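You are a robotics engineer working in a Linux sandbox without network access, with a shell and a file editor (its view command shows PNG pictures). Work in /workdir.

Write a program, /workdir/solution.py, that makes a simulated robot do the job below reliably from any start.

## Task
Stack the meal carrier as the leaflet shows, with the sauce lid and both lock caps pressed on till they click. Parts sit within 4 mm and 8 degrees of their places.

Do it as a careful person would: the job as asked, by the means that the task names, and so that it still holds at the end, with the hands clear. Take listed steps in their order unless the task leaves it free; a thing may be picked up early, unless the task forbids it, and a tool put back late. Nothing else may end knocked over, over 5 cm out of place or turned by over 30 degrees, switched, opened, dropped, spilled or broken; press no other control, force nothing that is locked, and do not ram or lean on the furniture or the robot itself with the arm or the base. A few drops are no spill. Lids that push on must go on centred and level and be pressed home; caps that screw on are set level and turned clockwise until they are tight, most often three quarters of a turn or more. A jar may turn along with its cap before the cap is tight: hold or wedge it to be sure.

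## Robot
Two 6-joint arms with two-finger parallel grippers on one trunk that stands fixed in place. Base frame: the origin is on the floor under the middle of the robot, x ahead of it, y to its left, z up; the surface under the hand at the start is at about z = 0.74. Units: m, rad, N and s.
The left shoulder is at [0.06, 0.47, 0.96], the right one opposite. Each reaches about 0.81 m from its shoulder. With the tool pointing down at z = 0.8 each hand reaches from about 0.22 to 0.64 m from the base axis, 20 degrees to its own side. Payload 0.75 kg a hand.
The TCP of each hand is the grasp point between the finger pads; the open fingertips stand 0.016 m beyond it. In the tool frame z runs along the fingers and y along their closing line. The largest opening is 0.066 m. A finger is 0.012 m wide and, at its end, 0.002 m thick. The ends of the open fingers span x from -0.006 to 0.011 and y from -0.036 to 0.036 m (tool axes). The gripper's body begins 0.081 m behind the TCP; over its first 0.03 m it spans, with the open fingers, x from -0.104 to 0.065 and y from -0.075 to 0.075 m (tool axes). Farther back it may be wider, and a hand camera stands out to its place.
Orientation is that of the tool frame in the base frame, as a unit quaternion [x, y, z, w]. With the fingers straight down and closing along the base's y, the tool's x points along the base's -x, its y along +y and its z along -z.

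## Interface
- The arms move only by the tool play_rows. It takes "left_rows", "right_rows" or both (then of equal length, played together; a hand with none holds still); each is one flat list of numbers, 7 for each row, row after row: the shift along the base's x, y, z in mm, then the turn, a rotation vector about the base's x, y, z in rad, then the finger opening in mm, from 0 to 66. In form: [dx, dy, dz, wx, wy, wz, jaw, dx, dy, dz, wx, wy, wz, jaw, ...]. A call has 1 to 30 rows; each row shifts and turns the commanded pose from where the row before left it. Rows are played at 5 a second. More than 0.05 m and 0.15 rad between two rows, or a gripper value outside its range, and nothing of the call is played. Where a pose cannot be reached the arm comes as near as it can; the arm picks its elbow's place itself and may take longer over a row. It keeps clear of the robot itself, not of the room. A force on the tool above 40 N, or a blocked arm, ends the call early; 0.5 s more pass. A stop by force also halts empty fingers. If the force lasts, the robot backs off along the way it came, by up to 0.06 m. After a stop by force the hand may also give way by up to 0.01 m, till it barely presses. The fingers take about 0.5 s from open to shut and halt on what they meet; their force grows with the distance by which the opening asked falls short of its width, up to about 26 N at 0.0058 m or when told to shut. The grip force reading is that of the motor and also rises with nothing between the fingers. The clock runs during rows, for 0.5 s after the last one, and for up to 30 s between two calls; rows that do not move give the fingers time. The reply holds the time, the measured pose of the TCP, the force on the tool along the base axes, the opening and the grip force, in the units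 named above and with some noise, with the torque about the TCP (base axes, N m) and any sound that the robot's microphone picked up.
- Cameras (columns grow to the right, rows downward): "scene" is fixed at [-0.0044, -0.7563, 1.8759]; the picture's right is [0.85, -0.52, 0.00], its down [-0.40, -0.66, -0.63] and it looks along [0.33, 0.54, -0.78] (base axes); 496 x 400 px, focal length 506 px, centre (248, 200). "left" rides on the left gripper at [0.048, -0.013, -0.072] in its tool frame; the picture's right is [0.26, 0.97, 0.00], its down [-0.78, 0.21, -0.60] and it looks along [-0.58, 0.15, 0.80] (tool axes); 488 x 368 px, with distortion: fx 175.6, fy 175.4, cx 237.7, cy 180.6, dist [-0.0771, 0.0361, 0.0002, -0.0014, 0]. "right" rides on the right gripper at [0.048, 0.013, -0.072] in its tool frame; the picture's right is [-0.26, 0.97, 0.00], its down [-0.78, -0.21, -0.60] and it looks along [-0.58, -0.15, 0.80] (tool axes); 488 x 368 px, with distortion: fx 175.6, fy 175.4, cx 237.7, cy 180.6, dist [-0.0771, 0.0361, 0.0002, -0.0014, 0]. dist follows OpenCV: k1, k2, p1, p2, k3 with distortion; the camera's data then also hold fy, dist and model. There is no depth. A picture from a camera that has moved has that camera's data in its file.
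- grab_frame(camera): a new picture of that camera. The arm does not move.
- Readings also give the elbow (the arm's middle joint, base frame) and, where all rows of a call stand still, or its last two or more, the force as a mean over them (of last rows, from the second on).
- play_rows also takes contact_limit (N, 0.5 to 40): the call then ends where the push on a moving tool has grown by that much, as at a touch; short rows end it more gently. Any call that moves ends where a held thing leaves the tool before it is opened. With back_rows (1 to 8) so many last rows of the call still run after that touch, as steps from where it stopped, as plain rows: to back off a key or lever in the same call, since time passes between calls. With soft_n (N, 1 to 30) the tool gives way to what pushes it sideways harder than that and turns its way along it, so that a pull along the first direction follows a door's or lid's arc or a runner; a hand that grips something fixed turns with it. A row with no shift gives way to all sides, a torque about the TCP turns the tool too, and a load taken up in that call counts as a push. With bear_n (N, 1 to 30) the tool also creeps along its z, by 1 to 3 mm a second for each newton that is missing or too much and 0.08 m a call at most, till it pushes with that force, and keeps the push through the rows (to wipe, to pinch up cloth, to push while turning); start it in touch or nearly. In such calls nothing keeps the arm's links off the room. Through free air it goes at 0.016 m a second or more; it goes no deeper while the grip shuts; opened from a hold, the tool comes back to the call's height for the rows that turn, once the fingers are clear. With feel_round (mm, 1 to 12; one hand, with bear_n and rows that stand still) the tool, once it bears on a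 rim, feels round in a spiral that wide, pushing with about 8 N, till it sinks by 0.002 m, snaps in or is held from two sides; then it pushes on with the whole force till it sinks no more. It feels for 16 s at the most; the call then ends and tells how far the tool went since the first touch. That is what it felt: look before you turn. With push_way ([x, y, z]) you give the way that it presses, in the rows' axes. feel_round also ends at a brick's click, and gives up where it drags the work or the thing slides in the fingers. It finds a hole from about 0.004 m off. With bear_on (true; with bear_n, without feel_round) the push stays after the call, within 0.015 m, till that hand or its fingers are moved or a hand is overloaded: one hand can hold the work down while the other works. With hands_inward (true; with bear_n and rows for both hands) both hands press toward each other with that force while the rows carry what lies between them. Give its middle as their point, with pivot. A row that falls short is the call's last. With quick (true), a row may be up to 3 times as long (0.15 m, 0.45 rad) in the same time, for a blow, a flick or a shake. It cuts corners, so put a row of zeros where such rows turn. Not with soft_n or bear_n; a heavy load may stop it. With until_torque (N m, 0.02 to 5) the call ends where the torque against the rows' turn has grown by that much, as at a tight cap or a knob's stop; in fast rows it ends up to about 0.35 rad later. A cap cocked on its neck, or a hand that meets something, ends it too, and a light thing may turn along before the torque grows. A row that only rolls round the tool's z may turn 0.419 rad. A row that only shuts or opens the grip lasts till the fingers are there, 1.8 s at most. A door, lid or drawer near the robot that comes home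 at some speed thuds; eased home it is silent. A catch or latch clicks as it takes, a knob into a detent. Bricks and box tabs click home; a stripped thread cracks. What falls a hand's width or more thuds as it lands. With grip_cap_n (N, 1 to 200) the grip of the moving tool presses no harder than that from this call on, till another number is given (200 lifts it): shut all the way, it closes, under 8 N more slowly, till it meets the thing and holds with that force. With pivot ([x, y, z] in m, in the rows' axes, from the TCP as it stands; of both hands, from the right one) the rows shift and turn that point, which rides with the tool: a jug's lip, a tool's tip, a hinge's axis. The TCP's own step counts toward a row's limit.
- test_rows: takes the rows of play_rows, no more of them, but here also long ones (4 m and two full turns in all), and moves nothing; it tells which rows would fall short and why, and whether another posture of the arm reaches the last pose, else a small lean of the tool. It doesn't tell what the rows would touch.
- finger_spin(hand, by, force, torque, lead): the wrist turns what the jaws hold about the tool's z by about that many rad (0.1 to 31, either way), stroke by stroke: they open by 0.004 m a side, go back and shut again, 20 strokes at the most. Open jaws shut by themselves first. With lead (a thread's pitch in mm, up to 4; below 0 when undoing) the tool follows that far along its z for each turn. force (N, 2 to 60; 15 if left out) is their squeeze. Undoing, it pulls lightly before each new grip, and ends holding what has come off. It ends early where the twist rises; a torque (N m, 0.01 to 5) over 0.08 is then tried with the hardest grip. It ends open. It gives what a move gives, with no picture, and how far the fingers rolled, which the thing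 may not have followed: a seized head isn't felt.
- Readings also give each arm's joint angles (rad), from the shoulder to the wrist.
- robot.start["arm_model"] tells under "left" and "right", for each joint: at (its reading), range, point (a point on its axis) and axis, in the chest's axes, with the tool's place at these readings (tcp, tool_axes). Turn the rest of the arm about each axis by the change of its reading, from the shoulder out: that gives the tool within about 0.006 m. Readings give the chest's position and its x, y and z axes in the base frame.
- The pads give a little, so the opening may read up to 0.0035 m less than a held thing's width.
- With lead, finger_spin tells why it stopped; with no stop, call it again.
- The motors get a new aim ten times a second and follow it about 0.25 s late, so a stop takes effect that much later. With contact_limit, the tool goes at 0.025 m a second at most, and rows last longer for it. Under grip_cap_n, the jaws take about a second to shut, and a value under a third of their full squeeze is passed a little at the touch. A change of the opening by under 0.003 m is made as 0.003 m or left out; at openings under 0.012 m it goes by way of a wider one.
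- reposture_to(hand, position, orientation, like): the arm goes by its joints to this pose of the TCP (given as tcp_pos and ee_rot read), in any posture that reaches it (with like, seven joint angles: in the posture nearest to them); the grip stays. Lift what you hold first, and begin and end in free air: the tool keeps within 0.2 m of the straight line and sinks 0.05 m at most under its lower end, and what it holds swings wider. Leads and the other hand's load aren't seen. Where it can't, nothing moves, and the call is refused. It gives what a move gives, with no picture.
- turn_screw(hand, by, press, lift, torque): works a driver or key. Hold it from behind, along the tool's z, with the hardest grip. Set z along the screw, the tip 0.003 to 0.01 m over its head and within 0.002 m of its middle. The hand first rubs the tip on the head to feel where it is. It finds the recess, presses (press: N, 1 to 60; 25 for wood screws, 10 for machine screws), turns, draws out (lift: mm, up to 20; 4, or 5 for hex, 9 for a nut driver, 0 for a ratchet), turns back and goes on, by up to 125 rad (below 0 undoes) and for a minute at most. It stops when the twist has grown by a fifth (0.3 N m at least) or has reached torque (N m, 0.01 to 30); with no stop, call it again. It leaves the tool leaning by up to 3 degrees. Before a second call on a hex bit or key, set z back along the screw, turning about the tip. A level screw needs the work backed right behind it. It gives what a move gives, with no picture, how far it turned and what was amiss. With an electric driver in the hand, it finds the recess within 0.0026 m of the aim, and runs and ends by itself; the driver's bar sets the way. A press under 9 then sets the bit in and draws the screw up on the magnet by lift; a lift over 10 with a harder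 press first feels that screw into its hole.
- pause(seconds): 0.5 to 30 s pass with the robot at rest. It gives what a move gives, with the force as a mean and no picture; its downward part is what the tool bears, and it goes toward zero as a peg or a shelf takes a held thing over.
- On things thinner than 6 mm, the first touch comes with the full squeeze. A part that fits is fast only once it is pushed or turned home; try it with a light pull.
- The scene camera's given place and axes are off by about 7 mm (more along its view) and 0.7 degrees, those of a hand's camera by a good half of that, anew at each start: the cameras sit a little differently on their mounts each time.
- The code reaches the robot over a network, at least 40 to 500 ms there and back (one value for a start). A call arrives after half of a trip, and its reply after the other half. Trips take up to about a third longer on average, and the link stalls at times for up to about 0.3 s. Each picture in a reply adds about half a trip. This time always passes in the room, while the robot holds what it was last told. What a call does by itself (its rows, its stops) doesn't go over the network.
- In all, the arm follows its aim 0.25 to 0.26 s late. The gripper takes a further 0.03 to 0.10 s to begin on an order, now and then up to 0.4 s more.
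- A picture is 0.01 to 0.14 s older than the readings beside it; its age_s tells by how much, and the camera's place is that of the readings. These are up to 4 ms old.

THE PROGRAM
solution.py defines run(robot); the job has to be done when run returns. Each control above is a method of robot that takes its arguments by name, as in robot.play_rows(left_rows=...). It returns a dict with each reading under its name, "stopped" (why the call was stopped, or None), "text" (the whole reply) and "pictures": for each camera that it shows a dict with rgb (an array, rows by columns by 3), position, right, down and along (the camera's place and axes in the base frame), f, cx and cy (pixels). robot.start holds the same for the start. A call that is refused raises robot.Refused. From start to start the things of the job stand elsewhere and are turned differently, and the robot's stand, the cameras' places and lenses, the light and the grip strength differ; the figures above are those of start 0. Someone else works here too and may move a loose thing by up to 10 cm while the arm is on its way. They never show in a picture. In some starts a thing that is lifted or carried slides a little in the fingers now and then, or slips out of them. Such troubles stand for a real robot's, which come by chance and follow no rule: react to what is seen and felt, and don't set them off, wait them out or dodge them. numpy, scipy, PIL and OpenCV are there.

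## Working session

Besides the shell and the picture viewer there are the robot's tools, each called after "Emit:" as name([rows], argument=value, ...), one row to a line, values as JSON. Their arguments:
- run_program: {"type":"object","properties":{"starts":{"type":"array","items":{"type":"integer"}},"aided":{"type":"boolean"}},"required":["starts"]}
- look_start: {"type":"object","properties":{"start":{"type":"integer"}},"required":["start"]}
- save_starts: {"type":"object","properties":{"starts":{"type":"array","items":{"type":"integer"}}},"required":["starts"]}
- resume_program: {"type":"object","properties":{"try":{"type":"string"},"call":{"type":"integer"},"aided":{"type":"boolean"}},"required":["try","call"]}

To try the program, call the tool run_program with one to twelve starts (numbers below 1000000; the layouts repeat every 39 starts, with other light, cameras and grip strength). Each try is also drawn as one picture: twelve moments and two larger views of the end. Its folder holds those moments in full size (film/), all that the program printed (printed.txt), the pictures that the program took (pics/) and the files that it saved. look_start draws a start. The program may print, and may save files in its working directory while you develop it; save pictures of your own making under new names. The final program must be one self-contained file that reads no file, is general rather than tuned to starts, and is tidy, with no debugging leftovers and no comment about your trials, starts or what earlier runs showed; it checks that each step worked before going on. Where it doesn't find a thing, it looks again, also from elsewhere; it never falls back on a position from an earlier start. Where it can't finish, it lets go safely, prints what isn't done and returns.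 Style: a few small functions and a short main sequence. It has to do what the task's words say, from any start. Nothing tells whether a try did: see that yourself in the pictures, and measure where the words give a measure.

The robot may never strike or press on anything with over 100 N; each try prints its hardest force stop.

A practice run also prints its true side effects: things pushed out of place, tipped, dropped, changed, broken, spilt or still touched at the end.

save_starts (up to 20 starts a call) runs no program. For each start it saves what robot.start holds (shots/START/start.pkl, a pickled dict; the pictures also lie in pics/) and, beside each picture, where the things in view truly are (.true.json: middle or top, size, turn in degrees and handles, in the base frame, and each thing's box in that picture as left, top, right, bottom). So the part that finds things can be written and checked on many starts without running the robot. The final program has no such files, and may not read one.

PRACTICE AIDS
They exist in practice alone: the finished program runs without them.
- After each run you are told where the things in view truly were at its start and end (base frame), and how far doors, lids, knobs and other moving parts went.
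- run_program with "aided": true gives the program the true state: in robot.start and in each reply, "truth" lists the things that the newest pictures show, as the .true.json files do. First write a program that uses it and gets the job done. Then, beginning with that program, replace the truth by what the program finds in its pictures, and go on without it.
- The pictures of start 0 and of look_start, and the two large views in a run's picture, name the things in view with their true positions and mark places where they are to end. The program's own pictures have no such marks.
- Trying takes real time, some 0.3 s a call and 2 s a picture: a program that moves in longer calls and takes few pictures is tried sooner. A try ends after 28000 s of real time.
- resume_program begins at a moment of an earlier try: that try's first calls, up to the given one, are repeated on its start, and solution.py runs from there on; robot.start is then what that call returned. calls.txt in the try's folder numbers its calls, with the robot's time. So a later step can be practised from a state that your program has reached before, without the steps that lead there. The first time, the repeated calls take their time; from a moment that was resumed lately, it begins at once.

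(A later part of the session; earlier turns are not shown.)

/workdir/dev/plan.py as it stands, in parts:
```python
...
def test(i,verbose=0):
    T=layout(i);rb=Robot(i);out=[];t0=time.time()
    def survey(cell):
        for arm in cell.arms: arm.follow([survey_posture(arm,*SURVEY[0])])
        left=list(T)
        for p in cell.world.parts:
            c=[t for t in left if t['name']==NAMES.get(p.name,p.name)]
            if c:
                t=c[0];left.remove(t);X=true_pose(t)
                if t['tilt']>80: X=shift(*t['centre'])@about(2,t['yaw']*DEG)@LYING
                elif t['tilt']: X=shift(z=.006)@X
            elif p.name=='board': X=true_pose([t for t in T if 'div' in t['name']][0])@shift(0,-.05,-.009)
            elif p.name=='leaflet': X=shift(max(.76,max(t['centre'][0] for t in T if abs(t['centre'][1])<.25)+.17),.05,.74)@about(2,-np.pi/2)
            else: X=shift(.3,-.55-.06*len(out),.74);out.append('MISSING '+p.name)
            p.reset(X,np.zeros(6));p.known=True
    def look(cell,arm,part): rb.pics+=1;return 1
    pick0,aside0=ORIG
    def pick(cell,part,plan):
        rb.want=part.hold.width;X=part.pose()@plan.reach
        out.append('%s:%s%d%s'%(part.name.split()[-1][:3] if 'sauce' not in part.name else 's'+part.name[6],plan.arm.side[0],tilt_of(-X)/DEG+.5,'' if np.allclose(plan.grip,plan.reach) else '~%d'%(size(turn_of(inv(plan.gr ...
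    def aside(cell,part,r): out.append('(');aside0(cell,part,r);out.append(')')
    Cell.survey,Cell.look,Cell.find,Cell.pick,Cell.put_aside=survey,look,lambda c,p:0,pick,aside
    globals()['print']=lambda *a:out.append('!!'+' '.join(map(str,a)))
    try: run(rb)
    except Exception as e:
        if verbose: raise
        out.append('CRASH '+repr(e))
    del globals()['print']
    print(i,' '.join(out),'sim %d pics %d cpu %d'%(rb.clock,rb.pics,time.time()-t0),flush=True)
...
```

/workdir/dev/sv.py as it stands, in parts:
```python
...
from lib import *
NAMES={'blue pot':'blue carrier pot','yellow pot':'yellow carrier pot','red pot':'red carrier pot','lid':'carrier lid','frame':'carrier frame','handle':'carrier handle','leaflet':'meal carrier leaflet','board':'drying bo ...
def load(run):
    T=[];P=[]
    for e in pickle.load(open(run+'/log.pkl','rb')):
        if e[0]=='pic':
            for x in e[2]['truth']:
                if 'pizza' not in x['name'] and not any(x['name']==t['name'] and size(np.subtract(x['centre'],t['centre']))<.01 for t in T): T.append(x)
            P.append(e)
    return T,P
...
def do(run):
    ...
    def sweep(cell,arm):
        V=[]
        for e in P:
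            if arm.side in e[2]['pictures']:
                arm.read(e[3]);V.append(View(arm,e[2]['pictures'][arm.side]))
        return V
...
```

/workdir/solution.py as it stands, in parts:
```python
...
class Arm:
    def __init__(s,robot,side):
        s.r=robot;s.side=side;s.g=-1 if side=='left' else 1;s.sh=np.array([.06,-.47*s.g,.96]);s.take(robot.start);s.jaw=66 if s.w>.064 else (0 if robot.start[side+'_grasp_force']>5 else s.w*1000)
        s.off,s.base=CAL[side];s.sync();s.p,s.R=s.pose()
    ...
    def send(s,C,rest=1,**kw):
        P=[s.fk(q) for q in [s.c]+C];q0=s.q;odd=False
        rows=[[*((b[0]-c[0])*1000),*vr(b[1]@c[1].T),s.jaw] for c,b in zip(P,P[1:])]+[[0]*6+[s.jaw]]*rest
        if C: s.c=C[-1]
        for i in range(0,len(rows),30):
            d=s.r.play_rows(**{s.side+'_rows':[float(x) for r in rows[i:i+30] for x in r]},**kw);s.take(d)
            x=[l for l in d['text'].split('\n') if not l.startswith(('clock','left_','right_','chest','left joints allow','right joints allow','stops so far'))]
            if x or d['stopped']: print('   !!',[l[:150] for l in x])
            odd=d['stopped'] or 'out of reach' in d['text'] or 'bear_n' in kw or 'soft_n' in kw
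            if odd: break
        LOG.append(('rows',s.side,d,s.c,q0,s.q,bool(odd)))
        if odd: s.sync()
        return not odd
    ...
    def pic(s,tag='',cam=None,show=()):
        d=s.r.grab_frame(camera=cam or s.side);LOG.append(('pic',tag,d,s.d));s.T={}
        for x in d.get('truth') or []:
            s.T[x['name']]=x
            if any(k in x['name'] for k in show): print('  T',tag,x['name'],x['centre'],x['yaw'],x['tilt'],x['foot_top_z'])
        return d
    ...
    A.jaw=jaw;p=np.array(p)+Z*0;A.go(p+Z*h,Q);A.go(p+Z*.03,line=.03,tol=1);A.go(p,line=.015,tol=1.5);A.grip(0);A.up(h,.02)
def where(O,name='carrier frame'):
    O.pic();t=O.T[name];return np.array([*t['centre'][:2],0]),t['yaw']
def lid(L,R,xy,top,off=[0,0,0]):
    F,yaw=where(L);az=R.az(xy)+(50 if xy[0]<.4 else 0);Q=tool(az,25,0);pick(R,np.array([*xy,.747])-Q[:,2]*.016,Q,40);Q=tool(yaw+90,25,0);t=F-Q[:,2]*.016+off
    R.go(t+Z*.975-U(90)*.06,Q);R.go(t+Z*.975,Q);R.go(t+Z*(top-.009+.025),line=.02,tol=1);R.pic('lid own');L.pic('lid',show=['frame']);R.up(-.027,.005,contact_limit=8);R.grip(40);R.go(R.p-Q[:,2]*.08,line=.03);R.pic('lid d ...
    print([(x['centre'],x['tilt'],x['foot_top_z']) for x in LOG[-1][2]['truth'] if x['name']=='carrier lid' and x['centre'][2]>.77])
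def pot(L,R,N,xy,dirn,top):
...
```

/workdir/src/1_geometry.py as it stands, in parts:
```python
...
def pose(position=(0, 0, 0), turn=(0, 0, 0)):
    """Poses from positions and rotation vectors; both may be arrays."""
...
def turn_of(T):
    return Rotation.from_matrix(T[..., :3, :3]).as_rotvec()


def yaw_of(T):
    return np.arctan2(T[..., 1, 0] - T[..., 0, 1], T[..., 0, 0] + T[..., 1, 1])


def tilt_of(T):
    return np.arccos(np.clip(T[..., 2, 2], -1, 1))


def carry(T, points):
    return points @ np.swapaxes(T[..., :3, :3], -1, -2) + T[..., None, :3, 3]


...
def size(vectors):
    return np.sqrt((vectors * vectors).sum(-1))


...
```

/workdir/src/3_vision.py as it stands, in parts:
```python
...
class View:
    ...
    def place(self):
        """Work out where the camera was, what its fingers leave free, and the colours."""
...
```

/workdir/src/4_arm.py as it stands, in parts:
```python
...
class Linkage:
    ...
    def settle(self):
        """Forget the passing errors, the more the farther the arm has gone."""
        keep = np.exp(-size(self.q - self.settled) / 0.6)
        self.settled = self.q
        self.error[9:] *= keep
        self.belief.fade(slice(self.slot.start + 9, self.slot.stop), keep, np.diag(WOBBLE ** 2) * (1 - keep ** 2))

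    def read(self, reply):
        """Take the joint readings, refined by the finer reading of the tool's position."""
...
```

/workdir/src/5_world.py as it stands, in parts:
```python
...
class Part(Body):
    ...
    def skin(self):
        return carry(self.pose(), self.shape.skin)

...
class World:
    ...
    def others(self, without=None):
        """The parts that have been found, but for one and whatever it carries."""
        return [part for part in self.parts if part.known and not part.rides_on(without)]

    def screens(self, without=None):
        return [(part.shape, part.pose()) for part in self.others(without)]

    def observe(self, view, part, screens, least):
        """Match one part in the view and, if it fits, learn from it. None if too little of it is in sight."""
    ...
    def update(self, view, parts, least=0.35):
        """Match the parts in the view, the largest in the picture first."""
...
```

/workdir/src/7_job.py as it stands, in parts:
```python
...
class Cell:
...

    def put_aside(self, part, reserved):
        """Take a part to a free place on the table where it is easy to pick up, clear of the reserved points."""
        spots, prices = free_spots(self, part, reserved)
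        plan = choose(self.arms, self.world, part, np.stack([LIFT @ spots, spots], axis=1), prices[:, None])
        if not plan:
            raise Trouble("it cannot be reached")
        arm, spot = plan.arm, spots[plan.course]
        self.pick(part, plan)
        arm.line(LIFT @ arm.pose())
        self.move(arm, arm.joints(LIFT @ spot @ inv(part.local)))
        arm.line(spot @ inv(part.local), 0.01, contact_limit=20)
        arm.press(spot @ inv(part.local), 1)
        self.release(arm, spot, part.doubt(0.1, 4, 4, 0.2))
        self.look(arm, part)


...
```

```bash
cd /workdir; pkill -f plan.py; sed -i 's/^    except Exception as e:$/    except Exception as e:/' dev/plan.py; (python dev/plan.py "range(1,39,2)" 2>&1 | grep -v 'cannot be reached$' > v/plan_a.txt &) ; python dev/sv.py "[0,1,2]"
```

```text
9_start0 leaflet 0.49 [3, -3, 0] | blue pot 0.38 [1, 0, 0] | yellow pot 0.49 [3, -2, 0] | red pot 0.50 [5, 0, -1] | lid 0.72 [-1, -2] | lid 0.68 [0, -3] | lid 0.67 [-1, -2] | frame 0.54 [1, -2, 0] | board 0.53 [-1, -4, -1] | handle 0.39 [0, -1, -1] | sauce tub 0.49 [-3, -4] | sauce lid 0.59 [-1, -4] | lock cap 0.52 [0, -3] | lock cap 0.45 [-2, -4] 88s
9_start1 leaflet 0.14 [-818, -32, -87] | blue pot 0.17 [46, 0, -44] | yellow pot 0.07 [-592, -227, -25] | red pot 0.08 [-528, -466, -28] | lid 0.50 [14, -9] | lid 0.40 [25, -18] | lid 0.35 [24, -4] | frame 0.25 [34, -13, -3] | board 0.35 [15, -17, -3] | handle 0.13 [-297, -56, -80] | sauce tub 0.16 [11, -20] | sauce lid 0.26 [30, -5] | lock cap 0.26 [19, -17] | lock cap 0.07 [-557, 272] 78s
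_start11 leaflet 0.12 [-828, -94, 89] | blue pot 0.31 [35, -5, -1] | yellow pot 0.26 [41, -9, -1] | red pot 0.24 [40, -2, -1] | lid 0.46 [22, -12] | lid 0.40 [30, -14] | lid 0.24 [27, -10] | frame 0.28 [34, -13, -1] | board 0.36 [26, -14, -1] | handle 0.21 [31, -7, -1] | sauce tub 0.34 [33, -12] | sauce lid 0.28 [16, -3, 'tilt 15/20'] | lock cap 0.25 [32, -25] | lock cap 0.25 [32, -20] 80s
```

```bash
cd /workdir; ls old/src_v0; grep -n "def calibrate" -A42 old/src_v0/5*.py; grep -n "def observe" -A32 old/src_v0/5*.py; cat v/plan_a.txt
```

```text
1_geometry.py
2_shapes.py
3_vision.py
4_arm.py
5_world.py
97:    def calibrate(self, views):
98-        """A first calibration of both arms, on whatever pots and lids each picture shows."""
99-        start = self.belief.cov.copy()
100-        marks = []
101-        for view in views:
102-            self.update(view, marks, 0.4)
103-            chart = Chart([view])
104-            for shape in (LID, PLAIN_POT):
105-                mark = None
106-                for T in chart.candidates(shape, lambda cells: self.vacant(None, cells), 4):
107-                    if any(size(T[:2, 3] - other.pose()[:2, 3]) < 0.1 for other in marks) or size(T[:3, 3] - view.pose[:3, 3]) > 0.55:
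108-                        continue
109-                    mark = mark or self.add("mark", shape, 60)
110-                    mark.reset(T, doubt(0.1, 0, 15, 0.2))
111-                    match = self.observe(view, mark, [(shape, T)], 0.5)
112-                    DBG.append(('mark', shape is LID, T[:2, 3], match and match[2:]))
113-                    if match and match.quality > 0.5:
114-                        mark.known = True
115-                        marks.append(mark)
116-                        mark = None
117-        self.replay(views, start, marks)
118-        self.parts = [part for part in self.parts if part.name != "mark"]
119-        return marks
120-
121-    def replay(self, views, start, parts):
122-        """Go through the views again, starting from the present estimates but with the first doubts."""
123-        self.belief.cov[:] = 0
124-        self.belief.cov[:len(start), :len(start)] = start
125-        for part in parts:
126-            part.loosen(doubt(0.1, 3 * bool(part.shape.turns), 5, 0.2))
127-        for view in views:
128-            self.update(view, parts)
129-
130-
131-DBG = []
132-LID, PLAIN_POT = lid_shape(), pot_shape()
31:    def observe(self, view, part, screens, least=0.3):
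32-        """Match one part in the view and, if it fits, learn from it. None if too little of it is in sight."""
33-        view.pose, T = view.arm.camera.pose(), part.pose()
34-        if not view.covers(T):
35-            return None
36-        edges, spots = view.visible(part.shape, T, screens)
37-        relative = inv(view.pose) @ T
38-        if len(edges) < 12 or view.trace(edges, relative)[3].sum() < 10:
39-            return None
40-        H = adjoint(inv(T)) @ (part.jacobian() - view.arm.camera.jacobian())
41-        prior = H @ self.belief.cov @ H.T + np.diag(doubt(0.2, 0.2, 0.3, 0.3) ** 2)
42-        match = view.fit(edges, spots, relative, prior)
43-        if match.quality > least:
44-            self.belief.learn(H, prior, match.step, match.cov)
45-        return match
46-
47-    def update(self, view, parts, least=0.35):
48-        """Match the parts in the view, the largest in the picture first."""
49-        view.arm.q = view.q
50-        view.arm.settle()
51-        view.place()
52-        screens = self.screens(view)
53-        parts = sorted((part for part in parts if part.known),
54-                       key=lambda part: -view.trace(view.visible(part.shape, part.pose(), [])[0], inv(view.pose) @ part.pose())[3].sum())
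55-        matches = {part: self.observe(view, part, screens, least) for part in parts}
56-        view.place()
57-        return matches
58-
59-    def vacant(self, part, points):
60-        """Which of these places on the table no other part takes up."""
61-        taken = [other.covers(points) for other in self.parts
62-                 if other.known and other is not part and other.name != "board"]
63-        return ~np.any(taken + [np.zeros(points.shape[:-1], bool)], axis=0)
```

```bash
cd /workdir; python - <<'EOF'
import re
def sub(f,a,b):
    s=open(f).read();assert s.count(a)==1,(f,a,s.count(a));open(f,'w').write(s.replace(a,b))
open('/workdir/dev/ed.py','w').write('''def sub(f,a,b):
    import glob
    f=glob.glob('/workdir/src/%s_*.py'%f)[0] if isinstance(f,int) else f
    s=open(f).read();assert s.count(a)==1,(f,a,s.count(a));open(f,'w').write(s.replace(a,b))
''')
f='src/5_world.py'
sub(f,'''        view.arm.settle()
        view.place()
        matches = {part: self.observe(view, part, self.screens(), least) for part in sorted(parts, key=extent)[::-1]}
        view.place()
        view.arm.q = now
''','''        view.arm.settle()
        view.pose = view.arm.camera.pose()
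        matches = {part: self.observe(view, part, self.screens(), least) for part in sorted(parts, key=extent)[::-1]}
        view.pose, view.arm.q = view.arm.camera.pose(), now
''')
sub(f,'''                        match = self.observe(view, mark, [(shape, T)], 0.5)
''','''                        mark.known = True
                        match = self.update(view, [mark], 0.5)[mark]
''')
sub(f,'''        for view in views:
            self.update(view, self.others())
''','''        for view in views:
            view.place()
            self.update(view, self.others())
''')
EOF
python dev/sv.py "[1,2,3]"; cat v/plan_a.txt
```

```text
9_start1 leaflet 0.40 [5, -2, -1] | blue pot 0.46 [2, 0, 0] | yellow pot 0.51 [5, -1, 0] | red pot 0.53 [5, 2, 0] | lid 0.66 [-1, -4] | lid 0.65 [0, -5] | lid 0.63 [2, -5] | frame 0.53 [3, -4, 0] | board 0.53 [0, -5, 0] | handle 0.41 [1, -3, 0] | sauce tub 0.26 [2, -8] | sauce lid 0.63 [0, -3] | lock cap 0.41 [1, -6] | lock cap 0.32 [-2, -6, 'tilt 90/89'] 79s
_start11 leaflet 0.45 [2, -2, -1] | blue pot 0.43 [-1, -1, -1] | yellow pot 0.52 [1, -1, 0] | red pot 0.44 [1, 2, 0] | lid 0.62 [-3, -4] | lid 0.60 [-1, -5] | lid 0.60 [-4, -6] | frame 0.55 [-1, -4, 0] | board 0.50 [-2, -5, 0] | handle 0.45 [-2, -2, 0] | sauce tub 0.41 [-1, -5] | sauce lid 0.42 [-2, -4, 'tilt 11/20'] | lock cap 0.43 [-1, -5] | lock cap 0.42 [0, -7] 74s
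_start13 leaflet 0.45 [2, -7, -1] | blue pot 0.52 [1, -3, 0] | yellow pot 0.52 [3, -5, 0] | red pot 0.44 [3, -2, 0] | lid 0.67 [-2, -6] | lid 0.64 [-4, -6] | lid 0.63 [-3, -6] | frame 0.55 [0, -6, 0] | board 0.62 [-3, -8, 0] | handle 0.50 [-2, -4, 0] | sauce tub 0.27 [-5, -7] | sauce lid 0.58 [-1, -7] | lock cap 0.49 [-5, -6] | lock cap 0.42 [-4, -7] 70s
```

```bash
cd /workdir; cat > dev/tail.py <<'EOF'


# ---- development logging (not part of the final file)
import pickle, time, traceback
_NAMES={'blue pot':'blue carrier pot','yellow pot':'yellow carrier pot','red pot':'red carrier pot','lid':'carrier lid','frame':'carrier frame','handle':'carrier handle','leaflet':'meal carrier leaflet','board':'drying board','divider':'pot divider'}
_LOG=[];_TXT=[];_S={'n':0,'clock':0,'truth':[],'cell':None}
def _say(*a): _TXT.append('%4d %6.1f '%(_S['n'],_S['clock'])+' '.join(str(x) for x in a))
def _f(v,k=1000,n=1): return '['+' '.join('%.*f'%(n,x*k) for x in np.ravel(v))+']'
class _Spy:
    def __init__(s,r): s.r=r;s.start=r.start;s.Refused=r.Refused
    def __getattr__(s,name):
        def call(**k):
            _S['n']+=1;d=getattr(s.r,name)(**k);_S['clock']=d.get('clock',_S['clock'])
            e={a:b for a,b in d.items() if a!='pictures'}
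            if d.get('pictures'):
                e['pictures']={c:{a:b for a,b in p.items() if a!='rgb'} for c,p in d['pictures'].items()};_S['truth']=d.get('truth') or []
            _LOG.append(('call',_S['n'],name,k,e))
            if d.get('stopped') or d.get('heard') or 'out of reach' in d.get('text',''): _say('   *',name,'stopped:',d.get('stopped'),'heard:',d.get('heard'),'OOR' if 'out of reach' in d.get('text','') else '')
            return d
        return call
def _snap(cell):
    B=cell.world.belief.bodies;ix=lambda b:B.index(b) if b is not None else None
    out=[]
    for b in B:
        d={k:(v.copy() if isinstance(v,np.ndarray) else v) for k,v in b.__dict__.items() if isinstance(v,(np.ndarray,float,int,bool,str))}
        for k in('parent','held'):
            if hasattr(b,k): d[k]=('ref',ix(getattr(b,k)))
        out.append(d)
    return cell.world.belief.cov.copy(),out
def _err(p):
    c=[t for t in _S['truth'] if t['name']==_NAMES.get(p.name,p.name)]
    if not c: return None
    X=p.pose();m=carry(X,(p.shape.skin.min(0)+p.shape.skin.max(0))[None]/2)[0]
    t=min(c,key=lambda t:size(m-t['centre']))
    return m-t['centre'],((yaw_of(X)/DEG-t['yaw']+90)%180-90 if p.shape.turns else 0),t
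def _tell(p):
    e=_err(p)
    if e is None: return '%s z%.0f t%.0f'%(p.name,p.pose()[2,3]*1000,tilt_of(p.pose())/DEG)
    return '%s err%s y%.1f t%.0f/%d true%s foot%.0f'%(p.name,_f(e[0]),e[1],tilt_of(p.pose())/DEG,e[2]['tilt'],_f(e[2]['centre'][:2],n=0),e[2]['foot_top_z'][0]*1000)
def _wrap(owner,name,before=None,after=None):
    f=owner[name] if isinstance(owner,dict) else getattr(owner,name)
    def g(*a,**k):
        if before: before(*a,**k)
        r=f(*a,**k)
        if after: after(r,*a,**k)
        return r
    owner.__setitem__(name,g) if isinstance(owner,dict) else setattr(owner,name,g)
_M={}
def _keep(r,w,view,parts,*a,**k): _M.clear();_M.update(r)
_wrap(World,'update',after=_keep)
def _look0(cell,arm,part,*a,**k): _LOG.append(('snap',_S['n']+1,arm.side,cell.world.belief.bodies.index(part),_snap(cell)));_S['was']=part.pose()
def _look1(r,cell,arm,part,*a,**k):
    m=_M.get(part);base=_S.get('base')
    _say('  look',arm.side[0],'q%.2f w%.0f'%(m.quality,m.weight) if m else 'unseen','moved',_f(part.pose()[:3,3]-_S['was'][:3,3]),_tell(part),
         *(['|','q%.2f'%_M[base].quality if _M.get(base) else 'unseen',_tell(base)] if base is not None and base is not part else []))
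_wrap(Cell,'look',_look0,_look1)
_wrap(Cell,'survey',after=lambda r,c:_say('survey',' | '.join('%s %s'%(p.name,_f(p.pose()[:3,3],n=0)) for p in c.world.others())))
_wrap(World,'search',after=lambda r,w,p,*a,**k:_say('  search',p.name,'%.2f'%r[0],r[1] is not None and _f(r[1][:3,3],n=0)))
_wrap(Cell,'pick',lambda c,p,plan:_say('pick',p.name,plan.arm.side,'tilt %.0f'%(tilt_of(-p.pose()@plan.reach)/DEG)),lambda r,c,p,plan:_say('  width %.1f'%(plan.arm.width*1000)))
_wrap(Cell,'find',lambda c,p,*a,**k:_say('find',p.name))
_wrap(Cell,'put_aside',lambda c,p,*a:(_S.update(base=None),_say('aside',p.name)))
_wrap(globals(),'stack',lambda c,p,s:(_S.update(base=s.base),_say('STACK',p.name)))
_wrap(Cell,'release',lambda c,arm,*a,**k:_say('  release'))
def _home(r,arm,T,*a,**k): _say('  home',_f(T[:3,3]-arm.pose()[:3,3]),_f(turn_of(T@inv(arm.pose())),1/DEG))
_wrap(Arm,'home_in',after=_home)
_wrap(Arm,'press',after=lambda r,arm,T,f,*a,**k:_say('  press',f,_f(T[:3,3]-arm.pose()[:3,3]),_f(turn_of(T@inv(arm.pose())),1/DEG)))
_wrap(Cell,'__init__',after=lambda r,c,*a:_S.update(cell=c))
_print=print
def print(*a): _say('!!',*a);_print(*a)
_run=run
def run(robot):
    t=time.process_time()
    try: _run(_Spy(robot))
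    except Exception: print(traceback.format_exc()[-700:])
    _say('end cpu %.0f'%(time.process_time()-t))
    open('log.txt','w').write('\n'.join(_TXT)+'\n');pickle.dump(_LOG,open('log.pkl','wb'))
EOF
cat > build.sh <<'EOF'
#!/bin/sh
cd /workdir
if [ "$1" = final ]; then cat src/[0-9]_*.py > solution.py; else cat src/[0-9]_*.py dev/tail.py > solution.py; fi
python -c "import solution"
EOF
chmod +x build.sh; ./build.sh; cat v/plan_a.txt; python - <<'EOF'
import pickle
L=pickle.load(open('/workdir/runs/019_start0/log.pkl','rb'))
for e in L:
    if e[0]=='pic':
        print(e[2].keys(),e[3].keys());print(e[3]['text'][:600]);break
EOF
```

```text
dict_keys(['stopped', 'text', 'taken', 'truth', 'pictures']) dict_keys(['stopped', 'text', 'clock', 'left_tcp_pos', 'left_ee_rot', 'left_contact_force', 'left_torque', 'left_grip_width', 'left_grasp_force', 'left_joint angles', 'left_elbow', 'right_tcp_pos', 'right_ee_rot', 'right_contact_force', 'right_torque', 'right_grip_width', 'right_grasp_force', 'right_joint angles', 'right_elbow', "left joints allow a turn about the tool's z of", 'chest position', 'chest axes', 'truth', 'pictures'])
clock: 10.0
left_tcp_pos: [0.3006, 0.4408, 1.0468]
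left_ee_rot: [0.086, 0.996, 0.001, -0.002]
left_contact_force: [-2.4, 0.9, -1.2]
left_torque: [0.02, -0.09, -0.01]
left_grip_width: 0.066
left_grasp_force: 0.0
left_joint angles: [0.122, -0.382, 0.0, 2.0, -0.003, 1.527, -0.051]
left_elbow: [0.004, 0.477, 1.261]
right_tcp_pos: [0.2976, -0.4398, 1.05]
right_ee_rot: [-0.085, 0.996, -0.002, 0.007]
right_contact_force: [2.8, 0.3, 1.5]
right_torque: [0.04, 0.09, 0.0]
right_grip_width: 0.066
right_grasp_force: 0.1
right_joint angles: [0.131, -0.403, 0.0, 2.005, -0.003, 1.525, -0.042]
right_elbow: [-0
```

Emit:
run_program(starts=[0,7,11,23], aided=true)

```text
start 0: the program ran to its end; ended at 675 s after 321 calls; force stops 0; side effects: none; picture: runs/020_start0/film.png
truly, at the start (base frame, m): carrier frame middle [0.535, 0.021, 0.839], turned 15.0 degrees; blue carrier pot middle [0.328, 0.234, 0.767], turned -77.0 degrees; yellow carrier pot middle [0.535, 0.222, 0.767], turned -124.0 degrees; red carrier pot middle [0.518, 0.421, 0.767], turned 176.0 degrees; carrier lid middle [0.312, -0.123, 0.748], turned -87.0 degrees; carrier lid middle [0.579, -0.147, 0.748], turned 0.0 degrees; carrier lid middle [0.325, -0.267, 0.748], turned 4.0 degrees; pot divider middle [0.604, -0.316, 0.766], turned -60.0 degrees; sauce tub middle [0.318, -0.412, 0.754], turned 57.0 degrees; carrier handle middle [0.364, 0.036, 0.762], turned -65.0 degrees; sauce lid middle [0.539, -0.292, 0.754], turned 122.0 degrees; lock cap middle [0.481, -0.113, 0.75], turned -116.0 degrees; lock cap middle [0.396, -0.422, 0.75], turned 42.0 degrees; meal carrier leaflet middle [0.764, 0.06, 0.873], turned -87.0 degrees
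truly, at the end (base frame, m): carrier frame middle [0.332, 0.014, 0.839], turned 3.0 degrees; blue carrier pot middle [0.334, 0.014, 0.772], turned 3.0 degrees; yellow carrier pot middle [0.333, 0.015, 0.829], turned -177.0 degrees; red carrier pot middle [0.518, 0.421, 0.767], turned 176.0 degrees; carrier lid middle [0.334, 0.016, 0.851], turned -143.0 degrees; carrier lid middle [0.579, -0.147, 0.748], turned 0.0 degrees; carrier lid middle [0.334, 0.015, 0.794], turned -84.0 degrees; carrier handle middle [0.391, 0.348, 0.762], turned -29.0 degrees; lock cap middle [0.481, -0.113, 0.75], turned -116.0 degrees; lock cap middle [0.396, -0.422, 0.75], turned 42.0 degrees; white pizza box lid flap middle [0.4, -0.625, 0.741], turned to 0.0 degrees (shut 90.0, open 0.0); drying board middle [0.559, -0.342, 0.751], turned -60.0 degrees; white pizza box left lid wing middle [0.304, -0.722, 0.741], turned to 0.0 degrees (shut 90.0, open 0.0); white pizza box lid middle [0.4, -0.725, 0.741], turned to 0.0 degrees (shut 90.0, open 0.0)
truly, parts that move: white pizza box lid flap turns from 90 (shut) to 0 (open) degrees: 0 at the start, 0 to 0 on the way, 0 at the end; white pizza box left lid wing turns from 90 (shut) to 0 (open) degrees: 0 at the start, 0 to 0 on the way, 0 at the end; white pizza box right lid wing turns from 90 (shut) to 0 (open) degrees: 0 at the start, 0 to 0 on the way, 0 at the end; white pizza box lid turns from 90 (shut) to 0 (open) degrees: 0 at the start, 0 to 0 on the way, 0 at the end
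frame: it is not where it was
red pot: it is not where it was
red pot: it is not where it was
red pot: it is not where it was
red pot: it is not where it was
Not done: it is not where it was

start 7: the program ran to its end; ended at 206 s after 88 calls; force stops 0; side effects: cantina blue on the floor; picture: runs/020_start7/film.png
truly, at the start (base frame, m): carrier frame middle [0.547, -0.054, 0.839], turned 72.0 degrees; blue carrier pot middle [0.337, 0.145, 0.767], turned 83.0 degrees; yellow carrier pot middle [0.548, 0.151, 0.767], turned -101.0 degrees; red carrier pot middle [0.392, 0.338, 0.767], turned 175.0 degrees; carrier lid middle [0.342, -0.258, 0.748], turned -96.0 degrees; carrier lid middle [0.515, -0.255, 0.748], turned -3.0 degrees; carrier lid middle [0.357, -0.421, 0.748], turned 106.0 degrees; pot divider middle [0.585, -0.41, 0.766], turned -90.0 degrees; sauce tub middle [0.654, -0.413, 0.754], turned -16.0 degrees; carrier handle middle [0.357, -0.077, 0.762], turned -62.0 degrees; sauce lid middle [0.547, -0.54, 0.745], turned -16.0 degrees; lock cap middle [0.549, -0.409, 0.759], turned 87.0 degrees; lock cap middle [0.662, -0.321, 0.75], turned -112.0 degrees; drying board middle [0.535, -0.41, 0.751], turned -90.0 degrees
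truly, at the end (base frame, m): carrier frame middle [0.547, -0.054, 0.839], turned 72.0 degrees; blue carrier pot middle [0.483, 0.5, 0.027], turned 125.0 degrees; yellow carrier pot middle [0.548, 0.151, 0.767], turned -101.0 degrees; red carrier pot middle [0.392, 0.338, 0.767], turned 175.0 degrees; carrier lid middle [0.342, -0.258, 0.748], turned -96.0 degrees; carrier lid middle [0.515, -0.255, 0.748], turned -3.0 degrees; carrier lid middle [0.357, -0.421, 0.748], turned 106.0 degrees; pot divider middle [0.585, -0.41, 0.766], turned -90.0 degrees; sauce tub middle [0.654, -0.413, 0.754], turned -16.0 degrees; carrier handle middle [0.326, 0.208, 0.762], turned 180.0 degrees; sauce lid middle [0.547, -0.54, 0.745], turned -16.0 degrees; lock cap middle [0.549, -0.409, 0.759], turned 87.0 degrees; lock cap middle [0.662, -0.321, 0.75], turned -112.0 degrees; meal carrier leaflet middle [0.814, 0.021, 0.873], turned -96.0 degrees; drying board middle [0.535, -0.41, 0.751], turned -90.0 degrees
truly, parts that move: white pizza box lid flap turns from 90 (shut) to 0 (open) degrees: 0 at the start, 0 to 0 on the way, 0 at the end; white pizza box right lid wing turns from 90 (shut) to 0 (open) degrees: 0 at the start, 0 to 0 on the way, 0 at the end
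frame: it is not where it was
frame: it is not where it was
frame: it is not where it was
frame: it is not where it was
Not done: it is not where it was

start 11: the program ran to its end; ended at 665 s after 330 calls; force stops 0; side effects: none; picture: runs/020_start11/film.png
truly, at the start (base frame, m): carrier frame middle [0.604, 0.11, 0.839], turned -178.0 degrees; blue carrier pot middle [0.357, 0.287, 0.767], turned -104.0 degrees; yellow carrier pot middle [0.616, 0.306, 0.767], turned 18.0 degrees; red carrier pot middle [0.431, 0.484, 0.767], turned 169.0 degrees; carrier lid middle [0.372, -0.156, 0.748], turned -84.0 degrees; carrier lid middle [0.523, -0.088, 0.748], turned -89.0 degrees; carrier lid middle [0.358, -0.376, 0.748], turned 27.0 degrees; pot divider middle [0.585, -0.26, 0.766], turned -90.0 degrees; sauce tub middle [0.467, 0.044, 0.754], turned 116.0 degrees; carrier handle middle [0.37, 0.087, 0.762], turned -82.0 degrees; sauce lid middle [0.485, -0.339, 0.753], turned 104.0 degrees; lock cap middle [0.699, -0.192, 0.75], turned 36.0 degrees; lock cap middle [0.643, -0.129, 0.75], turned -108.0 degrees
truly, at the end (base frame, m): carrier frame middle [0.33, 0.009, 0.839], turned -160.0 degrees; blue carrier pot middle [0.33, 0.008, 0.772], turned 20.0 degrees; yellow carrier pot middle [0.331, 0.008, 0.829], turned 20.0 degrees; red carrier pot middle [0.431, 0.484, 0.767], turned 169.0 degrees; carrier lid middle [0.331, 0.008, 0.794], turned -95.0 degrees; carrier lid middle [0.523, -0.088, 0.748], turned -89.0 degrees; carrier lid middle [0.358, -0.376, 0.748], turned 27.0 degrees; sauce tub middle [0.331, 0.008, 0.819], turned -166.0 degrees; carrier handle middle [0.548, 0.407, 0.762], turned 30.0 degrees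; sauce lid middle [0.303, 0.002, 0.827], turned -131.0 degrees; lock cap middle [0.699, -0.192, 0.75], turned 36.0 degrees; lock cap middle [0.643, -0.129, 0.75], turned -108.0 degrees; white pizza box lid flap middle [0.45, -0.575, 0.741], turned to 0.0 degrees (shut 90.0, open 0.0); white pizza box left lid wing middle [0.354, -0.672, 0.741], turned to 0.0 degrees (shut 90.0, open 0.0); white pizza box lid middle [0.45, -0.675, 0.741], turned to 0.0 degrees (shut 90.0, open 0.0); drying board middle [0.536, -0.26, 0.751], turned -90.0 degrees
truly, parts that move: white pizza box lid flap turns from 90 (shut) to 0 (open) degrees: 0 at the start, 0 to 0 on the way, 0 at the end; white pizza box left lid wing turns from 90 (shut) to 0 (open) degrees: 0 at the start, 0 to 0 on the way, 0 at the end; white pizza box lid turns from 90 (shut) to 0 (open) degrees: 0 at the start, 0 to 0 on the way, 0 at the end; white pizza box right lid wing turns from 90 (shut) to 0 (open) degrees: 0 at the start, 0 to 0 on the way, 0 at the end
divider: it is not where it was
sauce tub: the fingers missed it
sauce lid: it slipped out of the fingers
Not done: it is nowhere to be seen

start 23: the program ran to its end; ended at 857 s after 429 calls; force stops 1, the hardest at 40 N; side effects: cantina handle is still touched; picture: runs/020_start23/film.png
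truly, at the start (base frame, m): carrier frame middle [0.584, 0.091, 0.839], turned -3.0 degrees; blue carrier pot middle [0.368, 0.314, 0.767], turned -180.0 degrees; yellow carrier pot middle [0.554, 0.302, 0.767], turned -103.0 degrees; red carrier pot middle [0.461, 0.49, 0.767], turned 165.0 degrees; carrier lid middle [0.35, -0.075, 0.748], turned -82.0 degrees; carrier lid middle [0.563, -0.085, 0.748], turned 0.0 degrees; carrier lid middle [0.33, -0.233, 0.748], turned -87.0 degrees; pot divider middle [0.585, -0.26, 0.766], turned -90.0 degrees; sauce tub middle [0.363, -0.377, 0.754], turned 29.0 degrees; carrier handle middle [0.383, 0.102, 0.762], turned -116.0 degrees; sauce lid middle [0.697, -0.223, 0.745], turned 9.0 degrees; lock cap middle [0.464, -0.052, 0.75], turned 72.0 degrees; lock cap middle [0.666, -0.313, 0.75], turned -53.0 degrees; drying board middle [0.535, -0.26, 0.751], turned -90.0 degrees
truly, at the end (base frame, m): carrier frame middle [0.326, -0.004, 0.839], turned 18.0 degrees; blue carrier pot middle [0.326, -0.005, 0.772], turned -162.0 degrees; yellow carrier pot middle [0.325, -0.004, 0.829], turned -162.0 degrees; red carrier pot middle [0.326, -0.004, 0.886], turned -162.0 degrees; carrier lid middle [0.326, -0.004, 0.794], turned -66.0 degrees; carrier lid middle [0.326, -0.004, 0.908], turned 78.0 degrees; carrier lid middle [0.325, -0.005, 0.851], turned -158.0 degrees; carrier handle middle [0.325, -0.006, 0.981], turned -161.0 degrees; lock cap middle [0.464, -0.052, 0.75], turned 72.0 degrees; lock cap middle [0.666, -0.313, 0.75], turned -53.0 degrees; white pizza box lid flap middle [0.45, -0.575, 0.741], turned to 0.0 degrees (shut 90.0, open 0.0); white pizza box left lid wing middle [0.354, -0.672, 0.741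], turned to 0.0 degrees (shut 90.0, open 0.0); drying board middle [0.535, -0.26, 0.751], turned -90.0 degrees; white pizza box lid middle [0.45, -0.675, 0.741], turned to 0.0 degrees (shut 90.0, open 0.0)
truly, parts that move: white pizza box lid flap turns from 90 (shut) to 0 (open) degrees: 0 at the start, 0 to 0 on the way, 0 at the end; white pizza box left lid wing turns from 90 (shut) to 0 (open) degrees: 0 at the start, 0 to 0 on the way, 0 at the end; white pizza box lid turns from 90 (shut) to 0 (open) degrees: 0 at the start, 0 to 0 on the way, 0 at the end; white pizza box right lid wing turns from 90 (shut) to 0 (open) degrees: 0 at the start, 0 to 0 on the way, 0 at the end; white pizza box left back ear turns from 90 (shut) to 0 (open) degrees: 0 at the start, 0 to 0 on the way, 0 at the end
lid: the fingers missed it
her
    q = vantage(watcher, cell.room(watcher, swept), points, screens, [0.17, 0.2, 0.23, 0.27],
                         ~~~~~~~~~^^^^^^^^^^^^^^^^
  File "solution.py", line 1113, in room
    return Room([part.skin() for part in self.world.others(arm.held)]
                + [arm_skin(other, other.q, loaded_hand(other)), *clouds])
  File "solution.py", line 950, in __init__
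    self.tree = cKDTree(np.vstack(clouds), balanced_tree=False, compact_nodes=False)
                ~~~~~~~^^^^^^^^^^^^^^^^^^^^^^^^^^^^^^^^^^^^^^^^^^^^^^^^^^^^^^^^^^^^^
  File "scipy/spatial/_ckdtree.pyx", line 560, in scipy.spatial._ckdtree.cKDTree.__init__
ValueError: data must be finite, check for nan or inf values
```

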